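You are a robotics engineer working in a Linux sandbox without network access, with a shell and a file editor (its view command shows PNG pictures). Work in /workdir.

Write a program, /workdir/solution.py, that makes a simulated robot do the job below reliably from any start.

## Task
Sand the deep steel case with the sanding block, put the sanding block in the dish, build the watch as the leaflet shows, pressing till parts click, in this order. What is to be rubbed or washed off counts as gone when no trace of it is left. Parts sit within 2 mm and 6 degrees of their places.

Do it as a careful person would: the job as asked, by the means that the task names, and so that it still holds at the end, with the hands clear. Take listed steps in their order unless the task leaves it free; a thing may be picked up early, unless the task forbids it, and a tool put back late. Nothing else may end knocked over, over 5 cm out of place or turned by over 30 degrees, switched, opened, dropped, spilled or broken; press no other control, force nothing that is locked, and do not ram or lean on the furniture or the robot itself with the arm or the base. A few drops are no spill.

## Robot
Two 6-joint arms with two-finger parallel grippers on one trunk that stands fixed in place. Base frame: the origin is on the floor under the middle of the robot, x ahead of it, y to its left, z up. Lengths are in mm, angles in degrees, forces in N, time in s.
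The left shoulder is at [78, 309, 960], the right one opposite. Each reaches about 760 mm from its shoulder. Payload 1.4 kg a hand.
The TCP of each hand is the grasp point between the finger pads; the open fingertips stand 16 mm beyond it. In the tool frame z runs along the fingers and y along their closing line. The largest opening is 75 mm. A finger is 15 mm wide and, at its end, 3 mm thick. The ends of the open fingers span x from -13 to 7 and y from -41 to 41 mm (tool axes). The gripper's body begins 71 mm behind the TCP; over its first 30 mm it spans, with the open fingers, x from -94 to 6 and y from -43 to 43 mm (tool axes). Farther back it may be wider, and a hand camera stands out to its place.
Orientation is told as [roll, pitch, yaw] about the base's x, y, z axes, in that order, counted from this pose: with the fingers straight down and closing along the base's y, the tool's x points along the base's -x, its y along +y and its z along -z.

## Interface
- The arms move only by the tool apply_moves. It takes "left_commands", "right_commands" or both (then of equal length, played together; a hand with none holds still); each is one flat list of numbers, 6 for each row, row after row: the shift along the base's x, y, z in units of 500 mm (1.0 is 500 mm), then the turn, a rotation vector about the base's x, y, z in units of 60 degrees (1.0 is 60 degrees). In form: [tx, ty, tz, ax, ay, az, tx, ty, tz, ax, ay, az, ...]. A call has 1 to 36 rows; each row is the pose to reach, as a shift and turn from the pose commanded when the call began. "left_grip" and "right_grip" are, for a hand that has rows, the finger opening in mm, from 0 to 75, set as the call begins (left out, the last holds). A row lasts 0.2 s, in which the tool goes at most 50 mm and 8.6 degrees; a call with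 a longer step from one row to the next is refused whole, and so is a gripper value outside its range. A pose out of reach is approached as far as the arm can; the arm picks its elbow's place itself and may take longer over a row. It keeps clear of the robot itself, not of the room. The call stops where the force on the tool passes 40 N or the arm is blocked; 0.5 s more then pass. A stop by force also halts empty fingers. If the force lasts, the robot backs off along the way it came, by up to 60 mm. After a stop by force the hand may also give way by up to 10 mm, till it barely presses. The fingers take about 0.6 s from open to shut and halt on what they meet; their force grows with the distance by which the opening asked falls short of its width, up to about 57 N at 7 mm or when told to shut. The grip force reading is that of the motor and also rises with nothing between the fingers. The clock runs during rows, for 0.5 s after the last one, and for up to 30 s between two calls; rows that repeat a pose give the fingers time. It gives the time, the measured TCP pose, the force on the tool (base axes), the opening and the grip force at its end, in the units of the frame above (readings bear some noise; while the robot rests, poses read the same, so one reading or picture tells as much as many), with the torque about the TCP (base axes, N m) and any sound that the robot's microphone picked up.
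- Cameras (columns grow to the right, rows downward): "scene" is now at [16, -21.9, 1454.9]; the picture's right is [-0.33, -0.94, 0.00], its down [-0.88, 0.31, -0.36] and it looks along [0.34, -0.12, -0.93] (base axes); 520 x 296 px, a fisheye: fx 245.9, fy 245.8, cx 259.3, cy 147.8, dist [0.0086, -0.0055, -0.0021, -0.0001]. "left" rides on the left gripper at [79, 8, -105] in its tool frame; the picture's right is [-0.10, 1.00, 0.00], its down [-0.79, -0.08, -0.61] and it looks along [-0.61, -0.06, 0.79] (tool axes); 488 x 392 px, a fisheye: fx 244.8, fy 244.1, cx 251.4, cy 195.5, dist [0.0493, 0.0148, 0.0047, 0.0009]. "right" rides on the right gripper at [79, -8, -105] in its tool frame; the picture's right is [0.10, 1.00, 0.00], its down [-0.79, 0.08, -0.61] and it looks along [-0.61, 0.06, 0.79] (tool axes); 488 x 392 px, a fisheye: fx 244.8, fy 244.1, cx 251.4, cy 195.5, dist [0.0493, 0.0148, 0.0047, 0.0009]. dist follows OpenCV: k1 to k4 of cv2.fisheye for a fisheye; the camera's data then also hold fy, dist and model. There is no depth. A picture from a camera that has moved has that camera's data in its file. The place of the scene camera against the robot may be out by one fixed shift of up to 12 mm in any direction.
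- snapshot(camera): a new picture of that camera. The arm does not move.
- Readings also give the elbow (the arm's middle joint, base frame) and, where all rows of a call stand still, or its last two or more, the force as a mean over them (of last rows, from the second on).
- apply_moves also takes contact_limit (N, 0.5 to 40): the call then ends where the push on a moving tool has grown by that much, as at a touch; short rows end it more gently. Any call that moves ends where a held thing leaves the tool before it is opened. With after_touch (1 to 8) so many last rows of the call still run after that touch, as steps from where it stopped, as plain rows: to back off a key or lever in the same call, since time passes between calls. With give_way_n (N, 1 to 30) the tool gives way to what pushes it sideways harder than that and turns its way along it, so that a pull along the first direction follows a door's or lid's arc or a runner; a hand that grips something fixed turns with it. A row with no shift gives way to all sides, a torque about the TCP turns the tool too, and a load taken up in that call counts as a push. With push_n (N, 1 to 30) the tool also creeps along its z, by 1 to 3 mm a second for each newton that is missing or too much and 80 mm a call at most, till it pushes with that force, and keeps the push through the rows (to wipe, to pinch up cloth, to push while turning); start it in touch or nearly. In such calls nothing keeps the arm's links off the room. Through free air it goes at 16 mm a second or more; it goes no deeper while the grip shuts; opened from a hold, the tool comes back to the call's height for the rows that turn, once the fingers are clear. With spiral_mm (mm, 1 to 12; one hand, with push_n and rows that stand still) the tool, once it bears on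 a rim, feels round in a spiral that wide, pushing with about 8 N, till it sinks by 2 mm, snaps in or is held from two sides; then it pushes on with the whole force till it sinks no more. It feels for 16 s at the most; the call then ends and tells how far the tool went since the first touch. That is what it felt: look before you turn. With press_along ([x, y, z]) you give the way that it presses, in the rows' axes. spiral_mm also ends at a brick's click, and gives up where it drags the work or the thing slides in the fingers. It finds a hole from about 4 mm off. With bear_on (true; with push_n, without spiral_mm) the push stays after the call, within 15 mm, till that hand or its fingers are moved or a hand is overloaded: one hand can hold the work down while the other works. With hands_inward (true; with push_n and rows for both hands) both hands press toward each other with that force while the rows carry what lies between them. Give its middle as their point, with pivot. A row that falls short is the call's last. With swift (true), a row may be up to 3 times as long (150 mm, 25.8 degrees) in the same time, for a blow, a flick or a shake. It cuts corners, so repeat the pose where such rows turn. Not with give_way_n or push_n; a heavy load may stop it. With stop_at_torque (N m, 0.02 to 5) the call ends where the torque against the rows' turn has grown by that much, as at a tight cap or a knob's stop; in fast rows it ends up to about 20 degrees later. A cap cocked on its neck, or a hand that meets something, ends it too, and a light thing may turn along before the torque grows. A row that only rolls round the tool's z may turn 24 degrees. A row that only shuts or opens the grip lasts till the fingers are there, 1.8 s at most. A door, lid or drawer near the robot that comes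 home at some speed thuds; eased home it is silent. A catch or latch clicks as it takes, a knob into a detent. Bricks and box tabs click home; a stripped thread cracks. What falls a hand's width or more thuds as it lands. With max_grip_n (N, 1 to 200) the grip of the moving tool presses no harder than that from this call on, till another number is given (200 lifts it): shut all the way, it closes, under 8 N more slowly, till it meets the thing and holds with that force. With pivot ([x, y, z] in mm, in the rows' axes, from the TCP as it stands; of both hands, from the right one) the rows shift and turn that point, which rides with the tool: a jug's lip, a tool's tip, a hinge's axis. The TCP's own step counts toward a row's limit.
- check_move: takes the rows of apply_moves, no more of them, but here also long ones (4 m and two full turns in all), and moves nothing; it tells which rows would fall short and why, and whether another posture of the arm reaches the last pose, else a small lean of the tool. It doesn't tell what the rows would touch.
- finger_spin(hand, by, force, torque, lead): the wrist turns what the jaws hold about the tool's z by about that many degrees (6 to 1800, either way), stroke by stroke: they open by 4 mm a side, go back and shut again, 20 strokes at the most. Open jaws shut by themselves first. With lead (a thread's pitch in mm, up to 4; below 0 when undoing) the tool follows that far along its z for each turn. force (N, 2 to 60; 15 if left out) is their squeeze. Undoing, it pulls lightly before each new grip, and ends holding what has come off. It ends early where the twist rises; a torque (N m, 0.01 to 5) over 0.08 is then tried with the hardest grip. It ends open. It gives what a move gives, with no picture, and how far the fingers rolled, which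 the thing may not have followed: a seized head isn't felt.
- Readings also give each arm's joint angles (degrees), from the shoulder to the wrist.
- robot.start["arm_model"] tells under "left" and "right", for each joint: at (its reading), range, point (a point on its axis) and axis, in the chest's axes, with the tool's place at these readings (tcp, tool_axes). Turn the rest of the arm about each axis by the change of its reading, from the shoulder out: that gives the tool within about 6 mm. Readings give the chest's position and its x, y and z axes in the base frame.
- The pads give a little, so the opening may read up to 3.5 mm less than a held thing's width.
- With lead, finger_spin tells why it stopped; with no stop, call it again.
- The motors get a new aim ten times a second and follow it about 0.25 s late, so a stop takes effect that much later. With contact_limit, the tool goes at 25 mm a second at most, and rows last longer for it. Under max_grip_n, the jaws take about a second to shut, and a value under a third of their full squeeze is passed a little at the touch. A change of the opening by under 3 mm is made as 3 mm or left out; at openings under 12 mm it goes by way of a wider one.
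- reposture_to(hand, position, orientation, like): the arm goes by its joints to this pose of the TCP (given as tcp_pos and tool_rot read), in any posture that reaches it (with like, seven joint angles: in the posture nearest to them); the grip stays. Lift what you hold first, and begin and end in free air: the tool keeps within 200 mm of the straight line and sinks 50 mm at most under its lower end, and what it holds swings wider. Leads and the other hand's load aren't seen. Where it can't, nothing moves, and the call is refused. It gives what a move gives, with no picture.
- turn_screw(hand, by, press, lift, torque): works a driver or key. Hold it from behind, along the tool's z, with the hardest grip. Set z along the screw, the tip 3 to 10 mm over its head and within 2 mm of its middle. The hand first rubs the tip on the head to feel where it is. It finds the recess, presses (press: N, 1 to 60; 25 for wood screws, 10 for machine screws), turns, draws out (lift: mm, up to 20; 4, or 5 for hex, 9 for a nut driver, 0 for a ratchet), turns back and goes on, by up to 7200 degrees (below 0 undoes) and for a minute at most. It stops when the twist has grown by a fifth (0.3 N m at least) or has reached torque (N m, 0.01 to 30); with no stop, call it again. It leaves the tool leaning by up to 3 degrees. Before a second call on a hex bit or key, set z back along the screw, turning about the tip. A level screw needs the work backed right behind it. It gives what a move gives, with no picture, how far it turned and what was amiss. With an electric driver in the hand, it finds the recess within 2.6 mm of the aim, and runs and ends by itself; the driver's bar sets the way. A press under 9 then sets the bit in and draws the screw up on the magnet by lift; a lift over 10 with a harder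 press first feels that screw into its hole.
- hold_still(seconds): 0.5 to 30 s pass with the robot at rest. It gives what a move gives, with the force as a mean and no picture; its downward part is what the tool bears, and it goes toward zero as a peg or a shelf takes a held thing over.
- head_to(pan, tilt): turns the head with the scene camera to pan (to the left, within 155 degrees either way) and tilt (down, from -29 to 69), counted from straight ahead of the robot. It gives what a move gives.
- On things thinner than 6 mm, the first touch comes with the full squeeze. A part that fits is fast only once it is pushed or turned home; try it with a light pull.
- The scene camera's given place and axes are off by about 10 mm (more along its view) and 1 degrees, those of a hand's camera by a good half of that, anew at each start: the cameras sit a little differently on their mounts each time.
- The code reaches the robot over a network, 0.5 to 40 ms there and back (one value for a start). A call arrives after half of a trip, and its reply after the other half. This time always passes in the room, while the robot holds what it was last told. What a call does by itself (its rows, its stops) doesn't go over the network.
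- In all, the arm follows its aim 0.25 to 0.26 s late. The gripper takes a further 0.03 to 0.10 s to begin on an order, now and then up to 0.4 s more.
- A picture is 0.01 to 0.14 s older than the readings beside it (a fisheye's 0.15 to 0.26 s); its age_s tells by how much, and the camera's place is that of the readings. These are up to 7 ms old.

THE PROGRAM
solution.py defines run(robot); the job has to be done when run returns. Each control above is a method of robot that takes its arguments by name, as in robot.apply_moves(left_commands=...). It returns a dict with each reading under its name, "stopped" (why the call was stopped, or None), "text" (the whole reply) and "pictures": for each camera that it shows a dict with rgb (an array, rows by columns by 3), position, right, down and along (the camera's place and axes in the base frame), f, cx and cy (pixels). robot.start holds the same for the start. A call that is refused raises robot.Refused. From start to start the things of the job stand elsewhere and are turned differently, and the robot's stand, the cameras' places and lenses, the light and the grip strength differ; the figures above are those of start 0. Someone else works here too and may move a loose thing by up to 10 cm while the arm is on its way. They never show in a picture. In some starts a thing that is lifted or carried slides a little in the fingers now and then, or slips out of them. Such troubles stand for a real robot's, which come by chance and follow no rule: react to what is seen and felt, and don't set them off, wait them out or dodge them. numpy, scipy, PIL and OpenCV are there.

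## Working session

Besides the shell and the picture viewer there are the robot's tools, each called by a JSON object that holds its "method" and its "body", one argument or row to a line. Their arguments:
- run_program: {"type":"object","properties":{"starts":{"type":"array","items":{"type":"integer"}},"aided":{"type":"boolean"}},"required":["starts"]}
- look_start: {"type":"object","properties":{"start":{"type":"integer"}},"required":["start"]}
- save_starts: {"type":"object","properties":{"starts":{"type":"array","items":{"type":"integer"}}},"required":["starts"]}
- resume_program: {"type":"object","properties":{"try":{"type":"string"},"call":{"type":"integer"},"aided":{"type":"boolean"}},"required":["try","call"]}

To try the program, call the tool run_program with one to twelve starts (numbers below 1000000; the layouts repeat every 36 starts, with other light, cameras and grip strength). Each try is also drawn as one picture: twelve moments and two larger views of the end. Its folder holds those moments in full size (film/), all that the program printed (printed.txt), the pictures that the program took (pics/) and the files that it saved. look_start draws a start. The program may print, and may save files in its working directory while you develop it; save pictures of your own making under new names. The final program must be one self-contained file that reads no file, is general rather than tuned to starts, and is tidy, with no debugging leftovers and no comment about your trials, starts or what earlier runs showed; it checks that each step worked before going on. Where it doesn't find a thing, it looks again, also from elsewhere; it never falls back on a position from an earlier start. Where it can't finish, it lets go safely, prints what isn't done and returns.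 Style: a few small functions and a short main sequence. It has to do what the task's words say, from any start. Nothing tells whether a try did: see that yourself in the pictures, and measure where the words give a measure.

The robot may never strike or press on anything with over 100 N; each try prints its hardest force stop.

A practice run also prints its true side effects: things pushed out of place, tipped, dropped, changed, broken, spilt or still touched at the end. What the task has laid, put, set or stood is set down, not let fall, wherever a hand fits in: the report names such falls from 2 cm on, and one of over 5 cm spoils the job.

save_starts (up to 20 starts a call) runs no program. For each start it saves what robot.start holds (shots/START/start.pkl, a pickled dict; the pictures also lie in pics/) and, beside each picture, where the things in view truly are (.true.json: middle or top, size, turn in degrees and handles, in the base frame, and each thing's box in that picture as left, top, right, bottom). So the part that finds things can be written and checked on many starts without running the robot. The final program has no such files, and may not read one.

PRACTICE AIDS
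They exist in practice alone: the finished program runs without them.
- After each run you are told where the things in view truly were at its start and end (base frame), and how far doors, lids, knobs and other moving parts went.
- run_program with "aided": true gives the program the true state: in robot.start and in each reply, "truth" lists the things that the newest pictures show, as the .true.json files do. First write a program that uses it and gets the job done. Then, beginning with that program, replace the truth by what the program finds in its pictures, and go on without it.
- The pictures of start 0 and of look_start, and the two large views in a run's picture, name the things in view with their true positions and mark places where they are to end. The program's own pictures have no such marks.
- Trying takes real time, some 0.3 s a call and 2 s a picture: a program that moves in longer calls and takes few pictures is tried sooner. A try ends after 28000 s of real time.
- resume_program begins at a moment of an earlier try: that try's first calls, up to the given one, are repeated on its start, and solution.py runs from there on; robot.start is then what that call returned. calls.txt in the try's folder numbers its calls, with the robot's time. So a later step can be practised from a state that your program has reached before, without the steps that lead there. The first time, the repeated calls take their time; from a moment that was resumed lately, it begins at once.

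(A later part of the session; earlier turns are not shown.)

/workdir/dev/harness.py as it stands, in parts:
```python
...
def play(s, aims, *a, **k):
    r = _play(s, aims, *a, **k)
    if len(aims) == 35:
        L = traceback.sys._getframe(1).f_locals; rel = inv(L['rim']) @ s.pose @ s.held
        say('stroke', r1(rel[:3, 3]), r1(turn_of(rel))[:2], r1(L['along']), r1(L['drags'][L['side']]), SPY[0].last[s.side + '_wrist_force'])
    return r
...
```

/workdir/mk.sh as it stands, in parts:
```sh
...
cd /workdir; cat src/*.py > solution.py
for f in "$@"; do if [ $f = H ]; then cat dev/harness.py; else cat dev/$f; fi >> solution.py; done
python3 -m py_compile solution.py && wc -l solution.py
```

```bash
cd /workdir && python3 - <<'E'
s=open('dev/harness.py').read()
s=s.replace("    if len(aims) == 35:\n","    if len(aims) == 35 and traceback.sys._getframe(1).f_code.co_name == 'rub':\n")
open('dev/harness.py','w').write(s)
E
cat src/10_geometry.py src/20_shapes.py src/25_things.py src/30_view.py
```

```text
"""Sands the watch case, puts the sanding block in the dish and builds the watch."""
from functools import cached_property
from typing import NamedTuple

import cv2
import numpy as np
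from numpy.linalg import inv, norm
from scipy.ndimage import gaussian_filter1d
from scipy.optimize import linprog
from scipy.signal import fftconvolve
from scipy.spatial.transform import Rotation

# ------------------------------------------------------------------ frames (4x4; mm and degrees)

UP = np.array([0.0, 0.0, 1.0])
FINGERS_DOWN = np.diag([-1.0, 1.0, -1.0])
TABLE = 740.0  # the level that each arm's readings are tied to when it looks at the holder


class Trouble(Exception):
    """A step did not work this time."""


class Defeat(Exception):
    """A step can't be done."""


def frame(rot=np.eye(3), pos=(0, 0, 0)):
    pose = np.eye(4)
    pose[:3, :3], pose[:3, 3] = rot, pos
    return pose


def turn(vector):
    return Rotation.from_rotvec(vector, degrees=True).as_matrix()


def turn_of(pose):
    return Rotation.from_matrix(pose[..., :3, :3]).as_rotvec(degrees=True)


def at(x=0.0, y=0.0, z=0.0, yaw=0.0):
    return frame(turn([0, 0, yaw]), (x, y, z))


def yaw_of(pose):
    """Taken from the y axis, so that a tool's yaw does not depend on its lean."""
    return np.degrees(np.arctan2(-pose[..., 0, 1], pose[..., 1, 1]))


def tilt_of(pose):
    return np.degrees(np.arccos(np.clip(pose[2, 2], -1, 1)))


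def levelled(pose, z=None):
    return at(pose[0, 3], pose[1, 3], pose[2, 3] if z is None else z, yaw_of(pose))


def carry(pose, points):
    return np.asarray(points, float) @ pose[:3, :3].T + pose[:3, 3]


def wrap(angle):
    return (angle + 180) % 360 - 180


def apart(a, b):
    """Distance of two frames, seen from above."""
    return norm(a[:2, 3] - b[:2, 3])


def between(start, end, share):
    return frame(turn(share * turn_of(end @ inv(start))) @ start[:3, :3],
                 start[:3, 3] + share * (end[:3, 3] - start[:3, 3]))


def polar(radius, angle):
    return radius * np.array([np.cos(np.radians(angle)), np.sin(np.radians(angle))])


def rect(x0, x1, y0, y1):
    return np.array([[x0, y0], [x1, y0], [x1, y1], [x0, y1]], float)


def rounded(half_x, half_y, radius, steps=5):
    angles = np.radians([90 * (corner + share) for corner in range(4) for share in np.linspace(0, 1, steps)])
    centres = np.repeat([[1, 1], [-1, 1], [-1, -1], [1, -1]], steps, 0) * [half_x - radius, half_y - radius]
    return centres + radius * np.c_[np.cos(angles), np.sin(angles)]


def disc(radius, x=0.0, y=0.0, sides=48):
    angles = np.arange(sides) * 2 * np.pi / sides
    return [x, y] + radius / np.cos(np.pi / sides) * np.c_[np.cos(angles), np.sin(angles)]


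# ------------------------------------------------------------------ shapes

# How the colour changes from outside an edge to inside it
YELLOW, WOOD, BLUE, WHITE = (.5, .5, -1), (.7, 0, -.7), (-.8, 0, .4), (0, .2, .6)
LIGHT, DARK, PLATE, LEATHER = (.33, .33, .33), (-.33, -.33, -.33), (0, 0, -1), (.7, -1, -.1)
STEEL, LUG, CHINA, GOLD, EITHER = (-.5, -.5, 1), (-.3, -.3, 1), (.7, .2, -.3), (.6, .4, -.2), (0, 0, 0)
VEIL = (130, 135, 130)  # not a change, but the colour that the glass draws its background to


def prism_edges(outline, foot, top, rim=None, crease=None, base=None, gap=2.5):
    """Samples of a prism's top outline, of its top edges seen from the front and of its foot.

    Each row holds a point, its tangent, two normals (the edge shows where just one of them faces
    the camera), the way out and the colour change.
    """
    rows = []
    for start, end in zip(outline, np.roll(outline, -1, 0)):
        along = np.r_[(end - start) / norm(end - start), 0]
        out = np.cross(along, UP)
        count = max(1, round(norm(end - start) / gap))
        for share in (np.arange(count) + .5) / count:
            point = start + share * (end - start)
            kinds = ((top, UP, out, out + UP, rim), (top, UP, -out, out, crease), (foot, out, -UP, out - UP, base))
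            rows += [[*point, z, *along, *one, *other, *way, *colour]
                     for z, one, other, way, colour in kinds if colour]
    return np.reshape(rows, (-1, 18))


def flat_edges(outline, z, colour, gap=2.5):
    """Samples of an outline that is drawn on a level face."""
    return prism_edges(outline, z, z, colour, colour, gap=gap)


def line_edges(start, end, z, colour, half_width=.7):
    """Samples of both sides of a thin line on a level face."""
    side = np.subtract(end, start)[::-1] * [1, -1] * half_width / norm(np.subtract(end, start))
    return flat_edges(np.array([start + side, end + side, end - side, start - side]), z, colour, 2)


class Prism:
    """A convex solid, given by its outline (counterclockwise) and heights, and the edges it shows."""

    def __init__(self, outline, foot, top, *colours, **options):
        self.edges = prism_edges(outline, foot, top, *colours, **options)
        self.corners = np.array([[*point, z] for point in outline for z in (foot, top)])
        out = (np.roll(outline, -1, 0) - outline) @ [[0, -1], [1, 0]]
        out /= norm(out, axis=1)[:, None]
        self.normals = np.vstack([UP, -UP, np.c_[out, np.zeros(len(out))]])
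        self.offsets = np.r_[top, -foot, (out * outline).sum(1)]

    def hides(self, points, eye, grow):
        """Which points have this solid between them and the eye."""
        height = points @ self.normals.T - self.offsets - grow
        rate = (eye - points) @ self.normals.T
        cross = -height / np.where(abs(rate) < 1e-9, 1e-9, rate)
        enter = np.where(rate < 0, cross, 0).max(1, initial=0)
        return enter < np.where(rate >= 0, cross, 1).min(1, initial=1)


def spots(outline, gap=5):
    """Points along an outline."""
    return prism_edges(outline, 0, 0, EITHER, gap=gap)[:, :2]


class Thing:
    """A rigid thing. Its frame lies in its foot; pose is None until it is found.

    It is searched at these yaws by its looks, which are (material, outline) pairs at the given height,
    and by the outlines around it, which are free of the first of those materials. A guess of its pose
    may be off by span (mm, mm, degrees).
    """

    def __init__(self, name, solids, marks=(), looks=(), around=(), height=0.0, yaws=(0,), levels=(0,), span=(7, 7, 6)):
        self.name, self.solids = name, solids
        self.edges = np.vstack([solid.edges for solid in solids] + list(marks))
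        self.corners = np.reshape([corner for solid in solids for corner in solid.corners], (-1, 3))
        self.looks = [(material, spots(outline), True) for material, outline in looks]
        self.looks += [(looks[0][0], spots(outline), False) for outline in around]
        self.height, self.yaws, self.levels, self.span = height, yaws, levels, span
        self.centre = (self.corners.min(0, initial=99) + self.corners.max(0, initial=-99)) / 2
        self.pose = None

    @property
    def middle(self):
        return carry(self.pose, self.centre)

    def covers(self, points):
        """Which points lie in its bounding box or just over it."""
        return (abs(carry(inv(self.pose), points) - self.centre) < np.ptp(self.corners, axis=0) / 2 + (0, 0, 8)).all(1)


class Part(Thing):
    """A thing to be gripped, with this width and force, at one of its grips (frames for the fingertips).

    The fingers may sink so far below a grip. A part of the watch has a seat on the case. It is let go
    by drop above that, and comes down from so far aside (along its x) as it needs to clear the bezel.
    """

    def __init__(self, *shape, width, grips, force=15, sink=0.0, seat=None, drop=0.0, aside=0.0, **search):
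        super().__init__(*shape, **search)
        self.width, self.grips, self.force, self.sink = width, grips, force, sink
        self.seat, self.drop, self.aside = seat, drop, aside


CASE_FOOT = 21.7  # how high the holder bears the case
FLOOR, RIM = 2.8, 11.3  # heights in the case
DISH_FLOOR = 4
HALF_TURN, FULL_TURN = range(0, 180, 6), range(0, 360, 6)


def side_grips(height, places):
    return [at(x, 0, height, yaw) for x in places for yaw in (0, 180)]


def mirrored(half):
    return np.array([(x, -y) for x, y in half] + [(x, y) for x, y in half[::-1] if y], float)


def make_holder():
    """The holder has the case's middle as its origin; x points to the crown and y to twelve o'clock."""
    return Thing("holder", [
        Prism(rect(-32.2, 30.4, -144.1, 104.5), 0, 6.8, PLATE, LIGHT, gap=4),
        Prism(rect(-24.8, 24.8, -22.7, 22.7), 6.8, 21.4, YELLOW, LIGHT, YELLOW),
        Prism(rect(-5.4, 5.4, -138.1, 98.2), 6.8, 21.6, YELLOW, LIGHT),
        *(Prism(disc(2.6, x, y, 8), 21.4, 28.5) for x in (-17.5, 17.5) for y in (-16.5, 16.5))],
        looks=[("yellow", rect(-2, 2, -130, -35)), ("yellow", rect(-2, 2, 35, 90))], around=[rect(-45, 18, -150, 110)],
        height=19, yaws=range(-45, 46, 3))


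def make_shelf():
    """The robot's own plate, on which its arms stand."""
    shelf = Thing("shelf", [Prism(rect(-100, 165, -420, 420), 0, 130)])
    shelf.pose = at(z=TABLE)
    return shelf


def make_case():
    ring = disc(1, sides=12)
    wall = [Prism(np.array([18.4 * a, 20.8 * a, 20.8 * b, 18.4 * b]), 0, RIM) for a, b in zip(ring, np.roll(ring, -1, 0))]
    lugs = [rect(*sorted((10.9 * x, 13.6 * x)), *sorted((17 * y, 29.6 * y))) for x in (1, -1) for y in (1, -1)]
    return Thing("case", [Prism(disc(19, sides=12), 0, FLOOR), *wall, Prism(rect(21, 26.5, -2.5, 2.5), 2, 7),
                          *(Prism(lug, 1, 5.4) for lug in lugs)],
                 [prism_edges(disc(21.4), 2.4, 9.3, None, None, STEEL), *(flat_edges(lug, 5.4, LUG, 1.3) for lug in lugs)])


def make_trays():
    board = Thing("parts board", [Prism(rect(-67.6, 67.6, -60, 60), 0, 7.6, WOOD, LIGHT, gap=3),
                                  *(Prism(disc(14, x, y, 16), 7.6, 17) for x in (-35, 35) for y in (-28, 28))],
                  looks=[("wood", rect(-62, 62, -54, 54))], around=[rect(-76, 76, -69, 69)], height=7, yaws=HALF_TURN)
    rest = Thing("strap rest", [Prism(rect(-59.7, 59.7, -44.7, 44.7), 0, 8.5, WOOD, LIGHT, gap=3),
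                                *(Prism(rect(x - 3, x + 3, -38, 38), 8.5, 17) for x in (-34, 0, 34))],
                 looks=[("wood", rect(-54, 54, -39, 39))], around=[rect(-68, 68, -54, 54)], height=8, yaws=HALF_TURN)
    walls = [rect(-45, 45, y, y + 4) for y in (-40, 36)] + [rect(x, x + 4, -40, 40) for x in (-45, 41)]
    dish = Thing("dish", [Prism(rounded(44, 39, 17), 0, DISH_FLOOR), *(Prism(wall, DISH_FLOOR, 14) for wall in walls)],
                 [prism_edges(rounded(44.8, 39.4, 17), 0, 15.4, CHINA)],
                 [("white", rounded(39, 34, 14))], [rounded(56, 51, 24)], 13, HALF_TURN)
    return board, rest, dish


def make_block():
    return Part("sanding block", [Prism(rect(-21.3, 21.3, -12.3, 12.3), 0, 22, PLATE)],
                [flat_edges(rect(-17.3, 17.3, -6.8, 6.8), 22, YELLOW, 1.5)],
                [("yellow", rect(-14, 14, -4, 4)), ("dark", rect(-20, 20, -11, 11))], [rect(-23, 23, -13, 13)],
                22, HALF_TURN, width=24.5, grips=side_grips(6, [0]), force=200)


def make_round_parts():
    def part(name, solids, marks, looks, height, width, grip, seat, drop):
        return Part(name, solids, marks, *looks, height=height, levels=(0, 17), span=(7, 7, 0), width=width,
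                    grips=[at(z=grip, yaw=yaw) for yaw in range(0, 360, 15)], seat=at(z=seat), drop=drop)

    hands = [line_edges(polar(3, angle), polar(length, angle), 6.8, LIGHT, 1) for length, angle in ((14, 30), (9.5, 145))]
    numerals = [line_edges(middle - (0, 1.9), middle + (0, 1.9), 6.35, LIGHT, 1.2)
                for middle in (polar(12.8, 90 - 30 * hour) for hour in (1, 3, 4, 5, 6, 7, 8, 9))]
    face = [("blue", disc(16, sides=16))], [disc(23.5, sides=16)]
    return (part("movement ring", [Prism(disc(18.7), 0, 4.1, WHITE, WHITE)],
                 [flat_edges(disc(14.35)[::-1], 4.1, WHITE)], [], 4, 36.5, .8, FLOOR, 9.5),
            part("dial", [Prism(disc(18.05), 5.2, 6.35, BLUE, BLUE), Prism(disc(13, sides=16), 0, 5.2)],
                 hands + numerals, face, 6, 36, 2.8, FLOOR, 7.2),
            part("glass", [Prism(disc(20.28), 1.4, 3.7, VEIL, None, VEIL)], [], [], 3, 39, .8, RIM, 2),
            part("bezel", [Prism(disc(22.7), 0, 6.3, EITHER)],
                 [flat_edges(disc(18.75)[::-1], 6.8, GOLD)], [], 6, 45.5, 2.2, RIM - .5, 4))


def make_straps():
    """A strap has the end that goes between the lugs as its origin, and x along it."""
    def strap(name, half, seam, marks, places, side):
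        length = half[-1][0]
        stitches = [line_edges((6, 8.8 * y), (seam[0], seam[1] * y), 3.8, LIGHT) for y in (1, -1)]
        looks = [("leather", rect(x - 12, x + 12, -4, 4)) for x in (length / 2, 16, length - 18)]
        around = [rect(-7, length + 7, -16, 16), rect(-12, -6, -6, 6), rect(length + 6, length + 12, -6, 6)]
        return Part(name, [Prism(mirrored(half), 0, 3.8, LEATHER, None, LEATHER, gap=2)], stitches + marks, looks, around, 3,
                    FULL_TURN, (0, 17), (12, 6, 6), width=20, grips=side_grips(1.5, places), force=9, sink=6,
                    seat=at(0, 24 * side, 0, 90 * side), drop=5.5, aside=7)

    buckle = [line_edges(start, end, 3.2, EITHER) for start, end in
              (((72, 11), (84, 11)), ((72, -11), (84, -11)), ((73, 0), (83, 0)), ((84.2, -11), (84.2, 11)))]
    tail = [(0, 10.75), (100.4, 10.25), (106.7, 7.9), (111.4, 5.1), (114, 0)]
    return (strap("buckle strap", [(0, 10.8), (72.2, 10.1)], (56, 8.3), buckle, range(6, 72, 8), 1),
            strap("tail strap", tail, (100, 8.15), [], range(10, 100, 12), -1))

# ------------------------------------------------------------------ pictures

TABLE_COLOUR = np.array([130.0, 152.0, 182.0])  # pictures are balanced so that the table looks like this
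# Each material's log(red / green), log(blue / green) and log(green), and how much these vary
MATERIALS = {"table": ((-.13, .16, 5.0), (.04, .05, .35)), "yellow": ((.02, -.7, 5.3), (.08, .2, .4)),
             "dark": ((-.03, .05, 4.4), (.04, .07, .3)), "wood": ((.14, -.19, 4.85), (.045, .055, .6)),
             "leather": ((.165, -.03, 4.3), (.05, .045, .35)), "white": ((-.03, .03, 5.45), (.04, .05, .2)),
             "blue": ((-.3, .45, 4.4), (.11, .13, .35)), "grey": ((.02, -.07, 5.0), (.04, .05, .15))}


def colour_balance(view):
    """The gain that gives the table, the bluest of the large things in view, its colour."""
    colours = view.picture["rgb"][view.hidden == 0] + 1.0
    colours = colours[colours.sum(1) > 200]
    blueness = (colours[:, 2] - colours[:, 0]) / colours.sum(1)
    return TABLE_COLOUR / np.median(colours[blueness > np.percentile(blueness, 85)], 0)


def camera_pose(picture):
    left, _, right = np.linalg.svd(np.array([picture["right"], picture["down"], picture["along"]]).T)
    return frame(left @ right, picture["position"])


class Fit(NamedTuple):
    quality: float  # the share of the thing's edges that show at this pose
    pose: np.ndarray
    certainty: np.ndarray = None  # the inverse of the pose's covariance


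def best_of(fits):
    return max(fits, key=lambda fit: fit.quality, default=Fit(0.0, None))


class View:
    """A fisheye picture with the camera's pose in the room."""

    def __init__(self, picture, pose, balance=1.0, angles=None):
        self.picture, self.pose, self.balance, self.angles = picture, pose, balance, angles
        self.things = []  # those that were seen in it
        self.hidden = (cv2.blur(picture["rgb"].max(2), (5, 5)) < 4).astype(np.uint8)
        self.hidden = cv2.dilate(self.hidden, np.ones((9, 9)))

    @cached_property
    def rgb(self):
        return (self.picture["rgb"] * self.balance).astype(np.float32)

    @cached_property
    def materials(self):
        """For each material, how likely each pixel is of it."""
        red, green, blue = np.log(cv2.GaussianBlur(self.rgb, (0, 0), .6) + 8).transpose(2, 0, 1)
        colour = np.dstack([red - green, blue - green, green])
        likeness = np.array([(1 + (((colour - mean) / spread) ** 2).sum(2) / 4) ** -3
                             for mean, spread in MATERIALS.values()], np.float32)
        return dict(zip(MATERIALS, likeness / (likeness.sum(0) + .004)))

    def project(self, points):
        lens, local = self.picture, carry(inv(self.pose), points)
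        radius = np.hypot(local[..., 0], local[..., 1]) + 1e-12
        angle = np.arctan2(radius, local[..., 2])
        scale = angle * np.polyval([*lens["dist"][::-1], 1], angle ** 2) / radius
        return local[..., :2] * scale[..., None] * [lens["f"], lens["fy"]] + [lens["cx"], lens["cy"]]

    def hide(self, corners):
        hull = cv2.convexHull(np.round(self.project(corners)).astype(np.int32))
        cv2.fillConvexPoly(self.hidden, hull, 1)
        cv2.polylines(self.hidden, [hull], True, 1, 4)

    def shows(self, pixels):
        column, row = np.moveaxis(np.round(pixels).astype(int), -1, 0)
        rows, columns = self.hidden.shape
        inside = (column > 3) & (column < columns - 4) & (row > 3) & (row < rows - 4)
        return inside & (self.hidden[row * inside, column * inside] == 0)

    def sharpness(self, points):
        """How many pixels a square millimetre of a level face covers there."""
        sight = self.pose[:3, 3] - points
        return self.shows(self.project(points)) * self.picture["f"] ** 2 * sight[..., 2] / norm(sight, axis=-1) ** 3

    def sample(self, pixels, image=None):
        return cv2.remap(self.rgb if image is None else image, pixels.astype(np.float32), None, cv2.INTER_CUBIC,
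                         borderMode=cv2.BORDER_REPLICATE)

    def visible_edges(self, thing, pose, others):
        """The thing's edge samples that the camera can see, and how many it could see at best."""
        eye = carry(inv(pose), self.pose[:3, 3])
        sight = thing.edges[:, :3] - eye
        edges = thing.edges[(thing.edges[:, 6:9] * sight).sum(1) * (thing.edges[:, 9:12] * sight).sum(1) < 0]
        for solid in thing.solids:
            edges = edges[~solid.hides(edges[:, :3], eye, -.4)]
        possible = len(edges)
        edges = edges[self.shows(self.project(carry(pose, edges[:, :3])))]
        for other in others:
            back = inv(other.pose)
            for solid in other.solids:
                edges = edges[~solid.hides(carry(back @ pose, edges[:, :3]), carry(back, self.pose[:3, 3]), -.3)]
        return edges, possible

    def contrasts(self, edges, pose, reach):
        """Each edge sample's pixel and normal, and how strongly the edge shows at steps along that normal."""
        points = carry(pose, edges[:, :3])
        pixels = self.project(points)
        along, out = (self.project(points + .1 * edges[:, k:k + 3] @ pose[:3, :3].T) - pixels for k in (3, 12))
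        along /= norm(along, axis=1)[:, None] + 1e-12
        normal = along[:, ::-1] * [1, -1]
        normal *= np.sign((out * normal).sum(1))[:, None]
        steps = np.arange(-reach - 2.5, reach + 2.6, .5)
        line = pixels[:, None] + steps[:, None] * normal[:, None]
        profile = np.mean([self.sample(line + side * along[:, None]) for side in (-1.3, 0, 1.3)], 0)
        colour, blur = edges[:, None, 15:], 1.0
        if colour.max() > 2:
            hue, light = colour - colour.mean(2, keepdims=True), profile.mean(2, keepdims=True)
            hue = hue - profile + light
            colour, blur = 2 * hue / (norm(hue, axis=2, keepdims=True) + 10) + np.interp(light, [55, 100], [.8, 0]), 2.0
        change = -2 * gaussian_filter1d(profile, blur, axis=1, order=1, mode="nearest")
        return pixels, normal, steps, np.where(colour.any(2), (change * colour).sum(2), norm(change, axis=2) / 1.7)

    def trace(self, edges, pose, reach):
        """Looks for each edge sample within so many pixels: gives its place, normal and strength."""
        pixels, normal, steps, score = self.contrasts(edges, pose, reach)
        peaks = np.maximum(score, 0) * (score >= np.roll(score, 1, 1)) * (score > np.roll(score, -1, 1))
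        best = 4 + np.argmax((np.sqrt(peaks) * np.exp(-.5 * (steps / reach) ** 2))[:, 4:-4], 1)
        rows = np.arange(len(best))
        before, peak, after = (score[rows, best + k] for k in (-1, 0, 1))
        fine = np.clip(.5 * (before - after) / np.minimum(before - 2 * peak + after, -1e-6), -1, 1)
        return pixels + (steps[best] + .5 * fine)[:, None] * normal, normal, peaks[rows, best]

    def vote(self, thing, guess, others):
        """Shifts and turns a guess in its own plane to where most edges show."""
        edges, _ = self.visible_edges(thing, guess, others)
        if len(edges) < 6:
            return guess
        pixels, normal, steps, score = self.contrasts(edges, guess, 2 * thing.span[0] + 2)
        centred = guess @ at(*thing.centre)
        rates = [((self.project(carry(centred @ at(*unit), edges[:, :3] - thing.centre)) - pixels) * normal).sum(1)
                 for unit in np.eye(4)[[0, 1, 3]]]
        moves = np.stack(np.meshgrid(*(np.arange(-most, most + .1, .5) for most in thing.span)), -1).reshape(-1, 3)
        index = np.clip(2 * (moves @ rates - steps[0]) + .5, 0, len(steps) - 1).astype(int)
        support = np.tanh(score.clip(0) / 8)[np.arange(len(edges)), index].sum(1)
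        x, y, yaw = moves[np.argmax(support * (1 - .06 * ((moves / np.maximum(thing.span, 1)) ** 2).sum(1)))]
        return centred @ at(x, y, 0, yaw) @ at(*-thing.centre)

    def fit(self, thing, guess, spread, reaches=(5, 3, 2, 2), others=()):
        """Fits the thing's edges; spread is the doubt of the guess (shifts, then turns, in its axes)."""
        state, doubt = np.zeros(6), np.array(spread, float) ** -2

        def pose(values):
            return guess @ frame(turn(values[3:]), values[:3])

        def misses(values):
            return ((self.project(carry(pose(values), edges[:, :3])) - pixels) * normal).sum(1)

        for reach in reaches:
            edges, possible = self.visible_edges(thing, pose(state), others)
            if len(edges) < 6:
                return Fit(0.0, guess, np.diag(doubt))
            pixels, normal, strength = self.trace(edges, pose(state), reach)
            for _ in range(4):
                miss = misses(state)
                slope = np.array([misses(state + 1e-3 * unit) - miss for unit in np.eye(6)]) * 1e3
                weight = np.clip(strength / 8, 0, 1) ** 2 / (1 + (4 * miss / reach) ** 2) ** 2 * 4 / reach ** 2
                certainty = slope * weight @ slope.T + np.diag(doubt)
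                state -= np.linalg.solve(certainty, slope @ (weight * miss) + doubt * state)
        found = (abs(misses(state)) < .8) & (strength > 3)
        return Fit(found.sum() / max(len(found), .35 * possible), pose(state), certainty)
```

```bash
cd /workdir && cat src/35_search.py src/40_arm.py
```

```text
# ------------------------------------------------------------------ searching

CELL = 2.0
GRID = np.stack(np.meshgrid(np.arange(100, 800, CELL), np.arange(-650, 550, CELL), indexing="ij"), -1)


def cells(points):
    """Indices of the map's cells under these points."""
    index = np.clip((points[..., :2] - GRID[0, 0]) / CELL + .5, 0, np.subtract(GRID.shape[:2], 1)).astype(int)
    return index[..., 0], index[..., 1]


def level(z):
    return np.dstack([GRID, np.full(GRID.shape[:2], z)])


def agreement(thing, shares):
    """How well the shares of the materials along a thing's outlines agree with its looks."""
    return np.prod([share if wanted else (1 - .7 * share) ** 2 for (*_, wanted), share in zip(thing.looks, shares)], 0)


def by_colours(view, thing, pixels, clear):
    """Rows of x, y, yaw and how well the colours there agree with the thing's looks; pixels are those of the map."""
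    maps = {material: np.where(clear, view.sample(pixels, view.materials[material]), .3) for material, *_ in thing.looks}
    material, points, _ = thing.looks[0]
    starts = GRID[maps[material] > .5]
    starts, found = starts[::len(starts) // 2500 + 1], []
    for yaw in thing.yaws:
        spin = turn([0, 0, yaw])[:2, :2].T
        origins = starts - points[0] @ spin
        shares = [maps[material][cells(origins[:, None] + spots @ spin)].mean(1) for material, spots, _ in thing.looks]
        found.append(np.c_[origins, np.full(len(origins), yaw), agreement(thing, shares)])
    return np.vstack(found)


def by_roundness(view, thing, pixels, clear):
    """The same for a round part that shines or is clear: how well the edges there follow its outline."""
    picture = cv2.GaussianBlur(view.sample(pixels), (0, 0), .6)
    picture -= .85 * picture.mean(2, keepdims=True)
    slope = np.gradient(picture, axis=0) + 1j * np.gradient(picture, axis=1)
    offsets = CELL * (np.arange(-14, 15)[:, None] + 1j * np.arange(-14, 15))
    band = np.exp(-(abs(offsets) - thing.width / 2) ** 2 / 4)
    scores = fftconvolve(clear * (slope ** 2).sum(2) / ((abs(slope) ** 2).sum(2) + 1.5),
                         band / band.sum() * np.exp(-2j * np.angle(offsets)), "same").real
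    return np.dstack([GRID, 0 * scores, scores])[scores > .3]


def likely_poses(view, thing, z):
    """A few poses at this height where the view looks most like the thing."""
    points, best = level(z + thing.height), []
    found = (by_colours if thing.looks else by_roundness)(view, thing, view.project(points), view.sharpness(points) > .15)
    while len(best) < 6 and found[:, 3].max(initial=0) > .12:
        x, y, yaw, score = found[found[:, 3].argmax()]
        best.append(Fit(score * min(view.sharpness(np.array([[x, y, z]]))[0], 1) ** .3, at(x, y, z, yaw)))
        found = found[(norm(found[:, :2] - [x, y], axis=1) > 12) | (abs(wrap(found[:, 2] - yaw)) > 40)]
    return best


def height_map(things):
    """How high these things stand over the table."""
    heights = np.zeros(GRID.shape[:2], np.float32)
    solids = [carry(thing.pose, solid.corners) for thing in things for solid in thing.solids]
    for corners in sorted(solids, key=lambda corners: corners[:, 2].mean()):
        outline = np.round((corners[:, 1::-1] - GRID[0, 0, ::-1]) / CELL * 16).astype(np.int32)
        cv2.fillConvexPoly(heights, cv2.convexHull(outline), max(corners[1::2, 2].mean() - TABLE, 1), shift=4)
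    return heights


def resting(thing, pose, heights):
    """The pose in which the thing rests on these heights, under or over its given one."""
    middle = thing.edges[:, :2].mean(0)
    sole = np.vstack([(thing.edges[:, :2] - middle) * share for share in (.5, .95)])
    centre = levelled(pose @ at(*middle), TABLE)
    under = heights[cells(carry(centre, np.c_[sole, 0 * sole[:, 0]]))]
    rise_x, rise_y, z = linprog([0, 0, 1], -np.c_[sole, np.ones(len(sole))], -under, bounds=[(-.6, .6)] * 2 + [(0, 99)]).x
    return centre @ frame(turn(np.degrees(np.arctan([rise_y, -rise_x, 0]))), z * UP) @ at(*-middle)


def likeness(view, thing, pose):
    """How well the colours at this pose agree with the thing's looks; what is hidden counts half in its favour."""
    shares = []
    for material, points, wanted in thing.looks:
        pixels = view.project(carry(pose, np.c_[points, np.full(len(points), thing.height)]))
        seen = view.sample(pixels[None], view.materials[material])[0, view.shows(pixels)].clip(0, 1)
        shares.append((seen.sum() + (.7 if wanted else .1)) / (len(seen) + 1))
    return np.sqrt(agreement(thing, shares))


def turned_to_twelve(view, pose):
    """The dial's pose with y toward twelve o'clock, from its hands at ten past ten and its ring of numerals."""
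    def brightness(marks):
        radius, angle, z = np.transpose(marks)
        angles = np.radians(yaws[:, None] + angle)
        pixels = view.project(carry(pose, np.dstack([radius * np.cos(angles), radius * np.sin(angles), z + 0 * angles])))
        shown = view.shows(pixels)
        return (view.sample(pixels)[..., 0] * shown).sum(1) / np.maximum(shown.sum(1), 1)

    yaws = np.arange(0, 360, .5)
    hands = brightness([(radius, angle, 6.8) for radius in range(3, 10) for angle in (30, 145)])
    numerals = brightness([(radius, angle, 6.35) for radius in (11.7, 12.7, 13.7) for angle in range(0, 360, 30)])
    return pose @ at(yaw=yaws[np.argmax(gaussian_filter1d(hands + 3 * numerals, 4, mode="wrap"))])


def turned_to_lugs(view, case, pose):
    """The case's pose turned to where its lugs show best; this needs a view along them."""
    def contrast(yaw):
        outside, inside = (view.sample(view.project(carry(pose @ at(yaw=yaw), lugs[:, :3] + side * lugs[:, 12:15]))[None])[0]
                           for side in (.6, -.6))
        change = ((inside - outside) * LUG).sum(1)
        return (change / np.sqrt(abs(change) + 4)).sum()

    lugs = view.visible_edges(case, pose, ())[0]
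    lugs = lugs[norm(lugs[:, :2], axis=1) > 23] * np.r_[np.ones(14), 0, np.ones(3)]
    if len(lugs) < 10:
        return pose
    yaws = np.arange(-12, 12.1, .5)
    return pose @ at(yaw=yaws[np.argmax(gaussian_filter1d([contrast(yaw) for yaw in yaws], 2))])

# ------------------------------------------------------------------ the arms

JOINTS = [0, 1, 3, 4, 5, 6]  # the third reading is no joint on these arms
STIFFNESS = np.array([80, 80, 80, 10, 10, 10.0])  # N m a radian
SAG = np.array([0, -.18, .12, -.39, 0, 0])  # degrees that a joint gives for each mm that a degree lifts the tool
DRIFT = np.diag([.1, .1, .1, .2, .2, .2, .3, .3, .3]) ** 2  # how much an arm's errors may change from look to look
TIP = (0, 0, 17)  # between the fingertips
CRUISE = TABLE + 46  # nothing but the leaflets stands this high


def fingertips(yaw, lean):
    """The tool's pose with its fingertips' lowest corner at the origin; lean points them away from the camera."""
    corner, inset = np.interp(lean, [-8, 8], [-5.5, 6.5]), np.interp(lean, [-25, -8, 8, 30], [-1, -3, 3, 1.5])
    tool = frame(turn([0, -lean, 0]) @ FINGERS_DOWN) @ at(-corner, 0, -17)
    return at(yaw=yaw) @ at(-inset) @ tool


def finger_outline(width):
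    """The fingers' outline as the hand camera sees it, in the tool's frame."""
    rows, sight = [], np.array([-.5, 0, .86])
    lines = (((6.5, 2.62, 16), (6.5, 7.39, -10.86), (0, 1, 0), 12), ((6.5, .3, 16), (6.5, 2.3, 16), (0, 0, 1), 4),
             ((6.5, 7.39, -10.86), (6.65, 15.12, -30), (0, 1, 0), 20), ((6.5, 0, 16), (-5.57, 0, 16), (0, -1, 0), 5),
             ((-5.57, 0, 16), (-30, .68, -12), (0, -1, 0), 20))
    for side in ([1, 1, 1], [1, -1, 1]):
        for start, end, out, count in lines:
            start, end = (np.add(point, [0, width / 2, 0]) * side for point in (start, end))
            rows += [[*(start + share * (end - start)), *(end - start) / norm(end - start), *sight, *-sight,
                      *np.multiply(out, side), *DARK] for share in (np.arange(count) + .5) / count]
    return Thing("fingers", [], [np.array(rows)])


def hand_hulls(width):
    """Corners of the convex pieces of the hand: two for each finger, the body and the camera."""
    tip = [(x, y, 16) for x in (6.5, -5.6) for y in (0, 2.6)]
    middle = [(x, y, -11) for x in (6.5, -30) for y in (0, 7.4)]
    root = [(7, 0, -56), (7, 27, -56), (-60, 0, -40), (-60, 20, -50)]
    fingers = [np.add(piece, [0, width / 2, 0]) * [1, side, 1]
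               for side in (1, -1) for piece in (tip + middle, middle + root)]
    body = [(x, y, z) for x in (-94, -45, 8) for y in np.linspace(-1, 1, 3) * max(45, width / 2 + 28) for z in (-60, -100)]
    camera = [(x, y, z) for x in (65, 101) for y in (-28, 28) for z in (-92, -125)]
    return [*fingers, np.array(body, float), np.array(camera, float)]


class Chain:
    """An arm's kinematics; each method takes any number of poses at once."""

    def __init__(self, model, chest):
        self.home, self.limits = np.array(model["at"])[JOINTS], np.array(model["range"])[JOINTS]
        self.axes = np.array(model["axis"])[JOINTS]
        self.axes /= norm(self.axes, axis=1)[:, None]
        self.points = np.array(model["point"])[JOINTS] + chest
        left, _, right = np.linalg.svd(np.array(model["tool_axes"]).T)
        self.tool = frame(left @ right, np.add(model["tcp"], chest))

    def forward(self, angles):
        """The tool's pose and how it changes with each joint (mm and degrees a degree)."""
        pose = np.broadcast_to(np.eye(4), (*angles.shape[:-1], 4, 4))
        axes, points = [], []
        for k, (axis, point) in enumerate(zip(self.axes, self.points)):
            axes.append(pose[..., :3, :3] @ axis)
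            points.append(pose[..., :3, :3] @ point + pose[..., :3, 3])
            cross = np.zeros((4, 4))
            cross[:3, :3], cross[:3, 3] = np.cross(np.eye(3), axis), np.cross(point, axis)
            angle = np.radians(angles[..., k] - self.home[k])[..., None, None]
            pose = pose @ (np.eye(4) + np.sin(angle) * cross + (1 - np.cos(angle)) * cross @ cross)
        pose = pose @ self.tool
        rates = [np.concatenate([np.radians(np.cross(axis, pose[..., :3, 3] - point)), axis], -1)
                 for axis, point in zip(axes, points)]
        return pose, np.stack(rates, -1)

    def bearing(self, pose):
        return np.degrees(np.arctan2(pose[..., 1, 3] - self.points[0, 1], pose[..., 0, 3] - self.points[0, 0]))

    def solve(self, pose):
        """Joint angles for a pose; far beyond the limits where it is out of reach."""
        swing = self.bearing(pose) - self.bearing(self.tool)
        angles = np.broadcast_to([0, 50, 60, 60, 90, 0.0], (*pose.shape[:-2], 6)).copy()
        angles[..., 0] = wrap(self.home[0] + swing * self.axes[0, 2])
        angles[..., 5] = wrap(self.home[5] + (yaw_of(pose) - yaw_of(self.tool) - swing) * self.axes[5, 2])
        for _ in range(14):
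            now, rates = self.forward(angles)
            miss = np.concatenate([pose[..., :3, 3] - now[..., :3, 3], turn_of(pose @ inv(now))], -1)
            step = np.linalg.solve(rates + 1e-9 * np.eye(6), miss[..., None])[..., 0]
            angles += step * 20 / np.maximum(abs(step).max(-1, keepdims=True), 20)
        return np.where(abs(miss).max(-1, keepdims=True) < .05, angles, 999)

    def room(self, angles):
        """Degrees to the nearest limit or to a nearly straight elbow."""
        return np.minimum(angles - self.limits[:, 0] - [0, 0, 10, 0, 0, 0], self.limits[:, 1] - angles).min(-1)


class Arm:
    """One arm. Its joints are read with offsets and its place with a shift; looks at known things tell both."""

    def __init__(self, robot, side):
        self.robot, self.side = robot, side
        self.chain = Chain(robot.start["arm_model"][side], np.array(robot.start["chest position"]))
        self.errors = np.array([0, -2.1, 1.2, .8, 0, 0, 6, 0, -3])
        self.doubt = np.diag([1.5, .7, .7, 2.5, 2.5, 3, 20, 20, 10]) ** 2
        self.balance, self.tied, self.clicks = 1.0, False, 0
        self.lags = []  # by how much the tool trailed its aim when it came down here
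        self.shunned = []  # tool poses at which something went wrong
        self.load = self.held = None  # the thing in the fingers, and its pose in the tool's frame
        self.note(robot.start)
        self.aim = self.read
        self.mount = self.find_mount(robot.start["pictures"][side])

    def find_mount(self, picture):
        """Where the camera truly sits on the hand, from the outline of the fingers."""
        given = inv(self.read) @ camera_pose(picture)
        view, fingers = View(picture, given), finger_outline(self.width)
        return inv(best_of(view.fit(fingers, at(*shift), (4, 4, 4, .5, .5, .5), (16, 12, 8, 5, 3, 2))
                           for shift in (np.zeros(3), *6 * np.eye(3), *-6 * np.eye(3))).pose) @ given

    def note(self, reply):
        rot = Rotation.from_euler("xyz", reply[self.side + "_tool_rot"], degrees=True).as_matrix()
        self.read = frame(rot @ FINGERS_DOWN, reply[self.side + "_tcp_pos"])
        self.angles = self.chain.solve(self.read)
        if self.angles[0] == 999:
            self.angles = np.array(reply[self.side + "_joint angles"])[JOINTS]
        self.width = reply[self.side + "_grip_width"]
        self.clicks += sum(line.count("snap") for line in reply["text"].splitlines() if line.startswith("heard"))

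    def sag(self, angles):
        return SAG * self.chain.forward(angles)[1][..., 2, :]

    def truly(self, angles, errors):
        """Where the tool truly is at these readings of the joints."""
        pose = self.chain.forward(angles + errors[..., :6] + self.sag(angles))[0]
        pose[..., :3, 3] += errors[..., 6:]
        return pose

    def joints(self, pose):
        """What the joints read when the tool truly is at this pose."""
        angles = self.chain.solve(at(*-self.errors[6:]) @ pose) - self.errors[:6]
        return angles - self.sag(angles - self.sag(angles))

    @property
    def pose(self):
        return self.truly(self.angles, self.errors)

    def look(self):
        self.note(self.robot.hold_still(seconds=.6))  # a picture is older than the readings
        picture = self.robot.snapshot(camera=self.side)["pictures"][self.side]
        view = View(picture, self.pose @ self.mount, self.balance, self.angles)
        for hull in hand_hulls(self.width)[:-1]:
            view.hide(carry(self.pose, hull))
        return view

    def anchor(self, view, seen, known):
        """Learns from the fit of a fixed thing that is seen elsewhere than it is known to be."""
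        trials = self.errors + 1e-2 * np.vstack([np.zeros(9), np.eye(9)])
        gaps = inv(known) @ self.truly(view.angles, trials) @ self.mount @ inv(view.pose) @ seen.pose
        misses = np.c_[gaps[:, :3, 3], turn_of(gaps)]
        rates, noise = (misses[1:] - misses[0]).T * 1e2, inv(seen.certainty)
        noise *= 4 + 150 * np.trace(noise[3:, 3:])
        self.doubt += DRIFT
        gain = self.doubt @ rates.T @ inv(rates @ self.doubt @ rates.T + noise)
        self.errors = self.errors - gain @ misses[0]
        self.doubt -= gain @ rates @ self.doubt
        view.pose = self.truly(view.angles, self.errors) @ self.mount

    def play(self, aims, step=45, opening=None, **options):
        """Commands these poses (as the motors read them) at up to step mm a row; tells whether all were run."""
        if opening is not None:
            options[self.side + "_grip"] = float(np.clip(opening, 0, 75))
        path = []
        for start, end in zip([self.aim, *aims], aims):
            count = int(max(norm(end[:3, 3] - start[:3, 3]) / step, norm(turn_of(end @ inv(start))) / 8)) + 1
            path += [between(start, end, (k + 1) / count) for k in range(count)]
        for first in range(0, len(path), 36):
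            rows = path[first:first + 36]
            options[self.side + "_commands"] = [
                float(number) for aim in rows
                for number in (*(aim[:3, 3] - self.aim[:3, 3]) / 500, *turn_of(aim @ inv(self.aim)) / 60)]
            reply = self.robot.apply_moves(**options)
            self.note(reply)
            stopped = reply["stopped"] or "out of reach" in reply["text"]
            self.aim = self.read if stopped else rows[-1]
            if self.load and self.width < self.load.width - 6:
                lost, self.load = self.load, None
                lost.pose = levelled(self.pose @ self.held, TABLE)
                raise Trouble(f"the {lost.name} slipped out")
            if stopped:
                return False
        return True

    def insist(self, went_well, pose, what_else):
        if not went_well:
            self.shunned.append(pose)
            raise Trouble(f"the {self.side} arm {what_else}")

    def rise(self, by, step=12, aside=0.0):
        return self.play([at(*by * UP + aside) @ self.aim] * 2, step)

    def grip(self, opening, rows=4, **options):
        return self.play([self.aim] * rows, opening=opening, **options)

    def lowest(self, poses):
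        """The height of the lowest point of the fingertips and the load, at these tool poses."""
        points = [TIP, *(carry(self.held, self.load.corners) if self.load else ())]
        return (poses[..., 2, :3] @ np.transpose(points)).min(-1) + poses[..., 2, 3]

    def travel(self, pose, opening=None):
        """Rises over the things on the table and swings by the joints to a pose, or to over it."""
        if self.lowest(self.pose) < CRUISE - 5:
            self.rise(CRUISE - self.lowest(self.pose))
        goal = self.joints(at(z=max(CRUISE - self.lowest(pose), 0)) @ pose)
        self.insist(self.chain.room(goal) > -8, pose, "can't reach")
        self.doubt += DRIFT * norm(goal - self.angles) / 20
        rows = int(1.6 * norm((goal - self.angles) / [3, 3, 3, 5, 5, 5])) + 2
        shares = np.sin(np.arange(rows + 1) / rows * np.pi / 2) ** 2
        path = self.chain.forward(self.angles + shares[:, None] * (goal - self.angles))[0]
        path[:, 2, 3] += np.interp(shares, [0, 1], self.lowest(path[[0, -1]])) - self.lowest(path)
        self.insist(self.play([*path[1:], path[-1]], opening=opening), pose, "was stopped on its way")
        self.lags = []
        if norm(self.aim[:3, 3] - self.read[:3, 3]) > 7:
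            self.aim = self.read

    def park(self):
        pose = at(260, 420 * np.sign(self.chain.points[0, 1]), TABLE + 180) @ fingertips(0, 0)
        if apart(self.pose, pose) > 40:
            self.travel(pose)

    def arrive(self, pose, aside=0.0):
        """Comes down on a pose with all joints moving, and makes up for the lag that they show on the way."""
        angles = self.joints(pose)
        self.insist(self.chain.room(angles) > -8, pose, "can't reach")
        starts = self.joints(np.array([frame(turn([*tilt, 0]) @ pose[:3, :3], pose[:3, 3] + 21 * UP + aside)
                                       for tilt in disc(4.4, sides=12)]))
        best = np.argmax(np.minimum(abs(starts - angles).min(1), self.chain.room(starts) + 3))
        self.insist(self.chain.room(starts[best]) > -8, pose, "can't reach")
        start, end = self.chain.forward(np.array([starts[best], angles]))[0]
        self.insist(self.play([start] * 2, 8), pose, "was stopped")
        for share in (.35, .65):
            self.play([between(start, end, share)] * 2, 4)
            self.lags.append([*(self.aim - self.read)[:3, 3], *turn_of(self.aim @ inv(self.read))])
        lag = np.mean(self.lags[-6:], 0)
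        self.play([frame(turn(lag[3:]) @ end[:3, :3], end[:3, 3] + lag[:3])] * 2, 3)

    def straining(self, angles, force, point):
        """The aim at which the soft joints, held at these angles, put just this force on a point of the tool."""
        pose, rates = self.chain.forward(angles)
        moment = np.cross(pose[..., :3, :3] @ point, force)
        torques = (np.concatenate([np.degrees(force), moment], -1)[..., None] * rates).sum(-2)
        return self.chain.forward(angles + np.degrees(torques / 1000 / STIFFNESS))[0]
```

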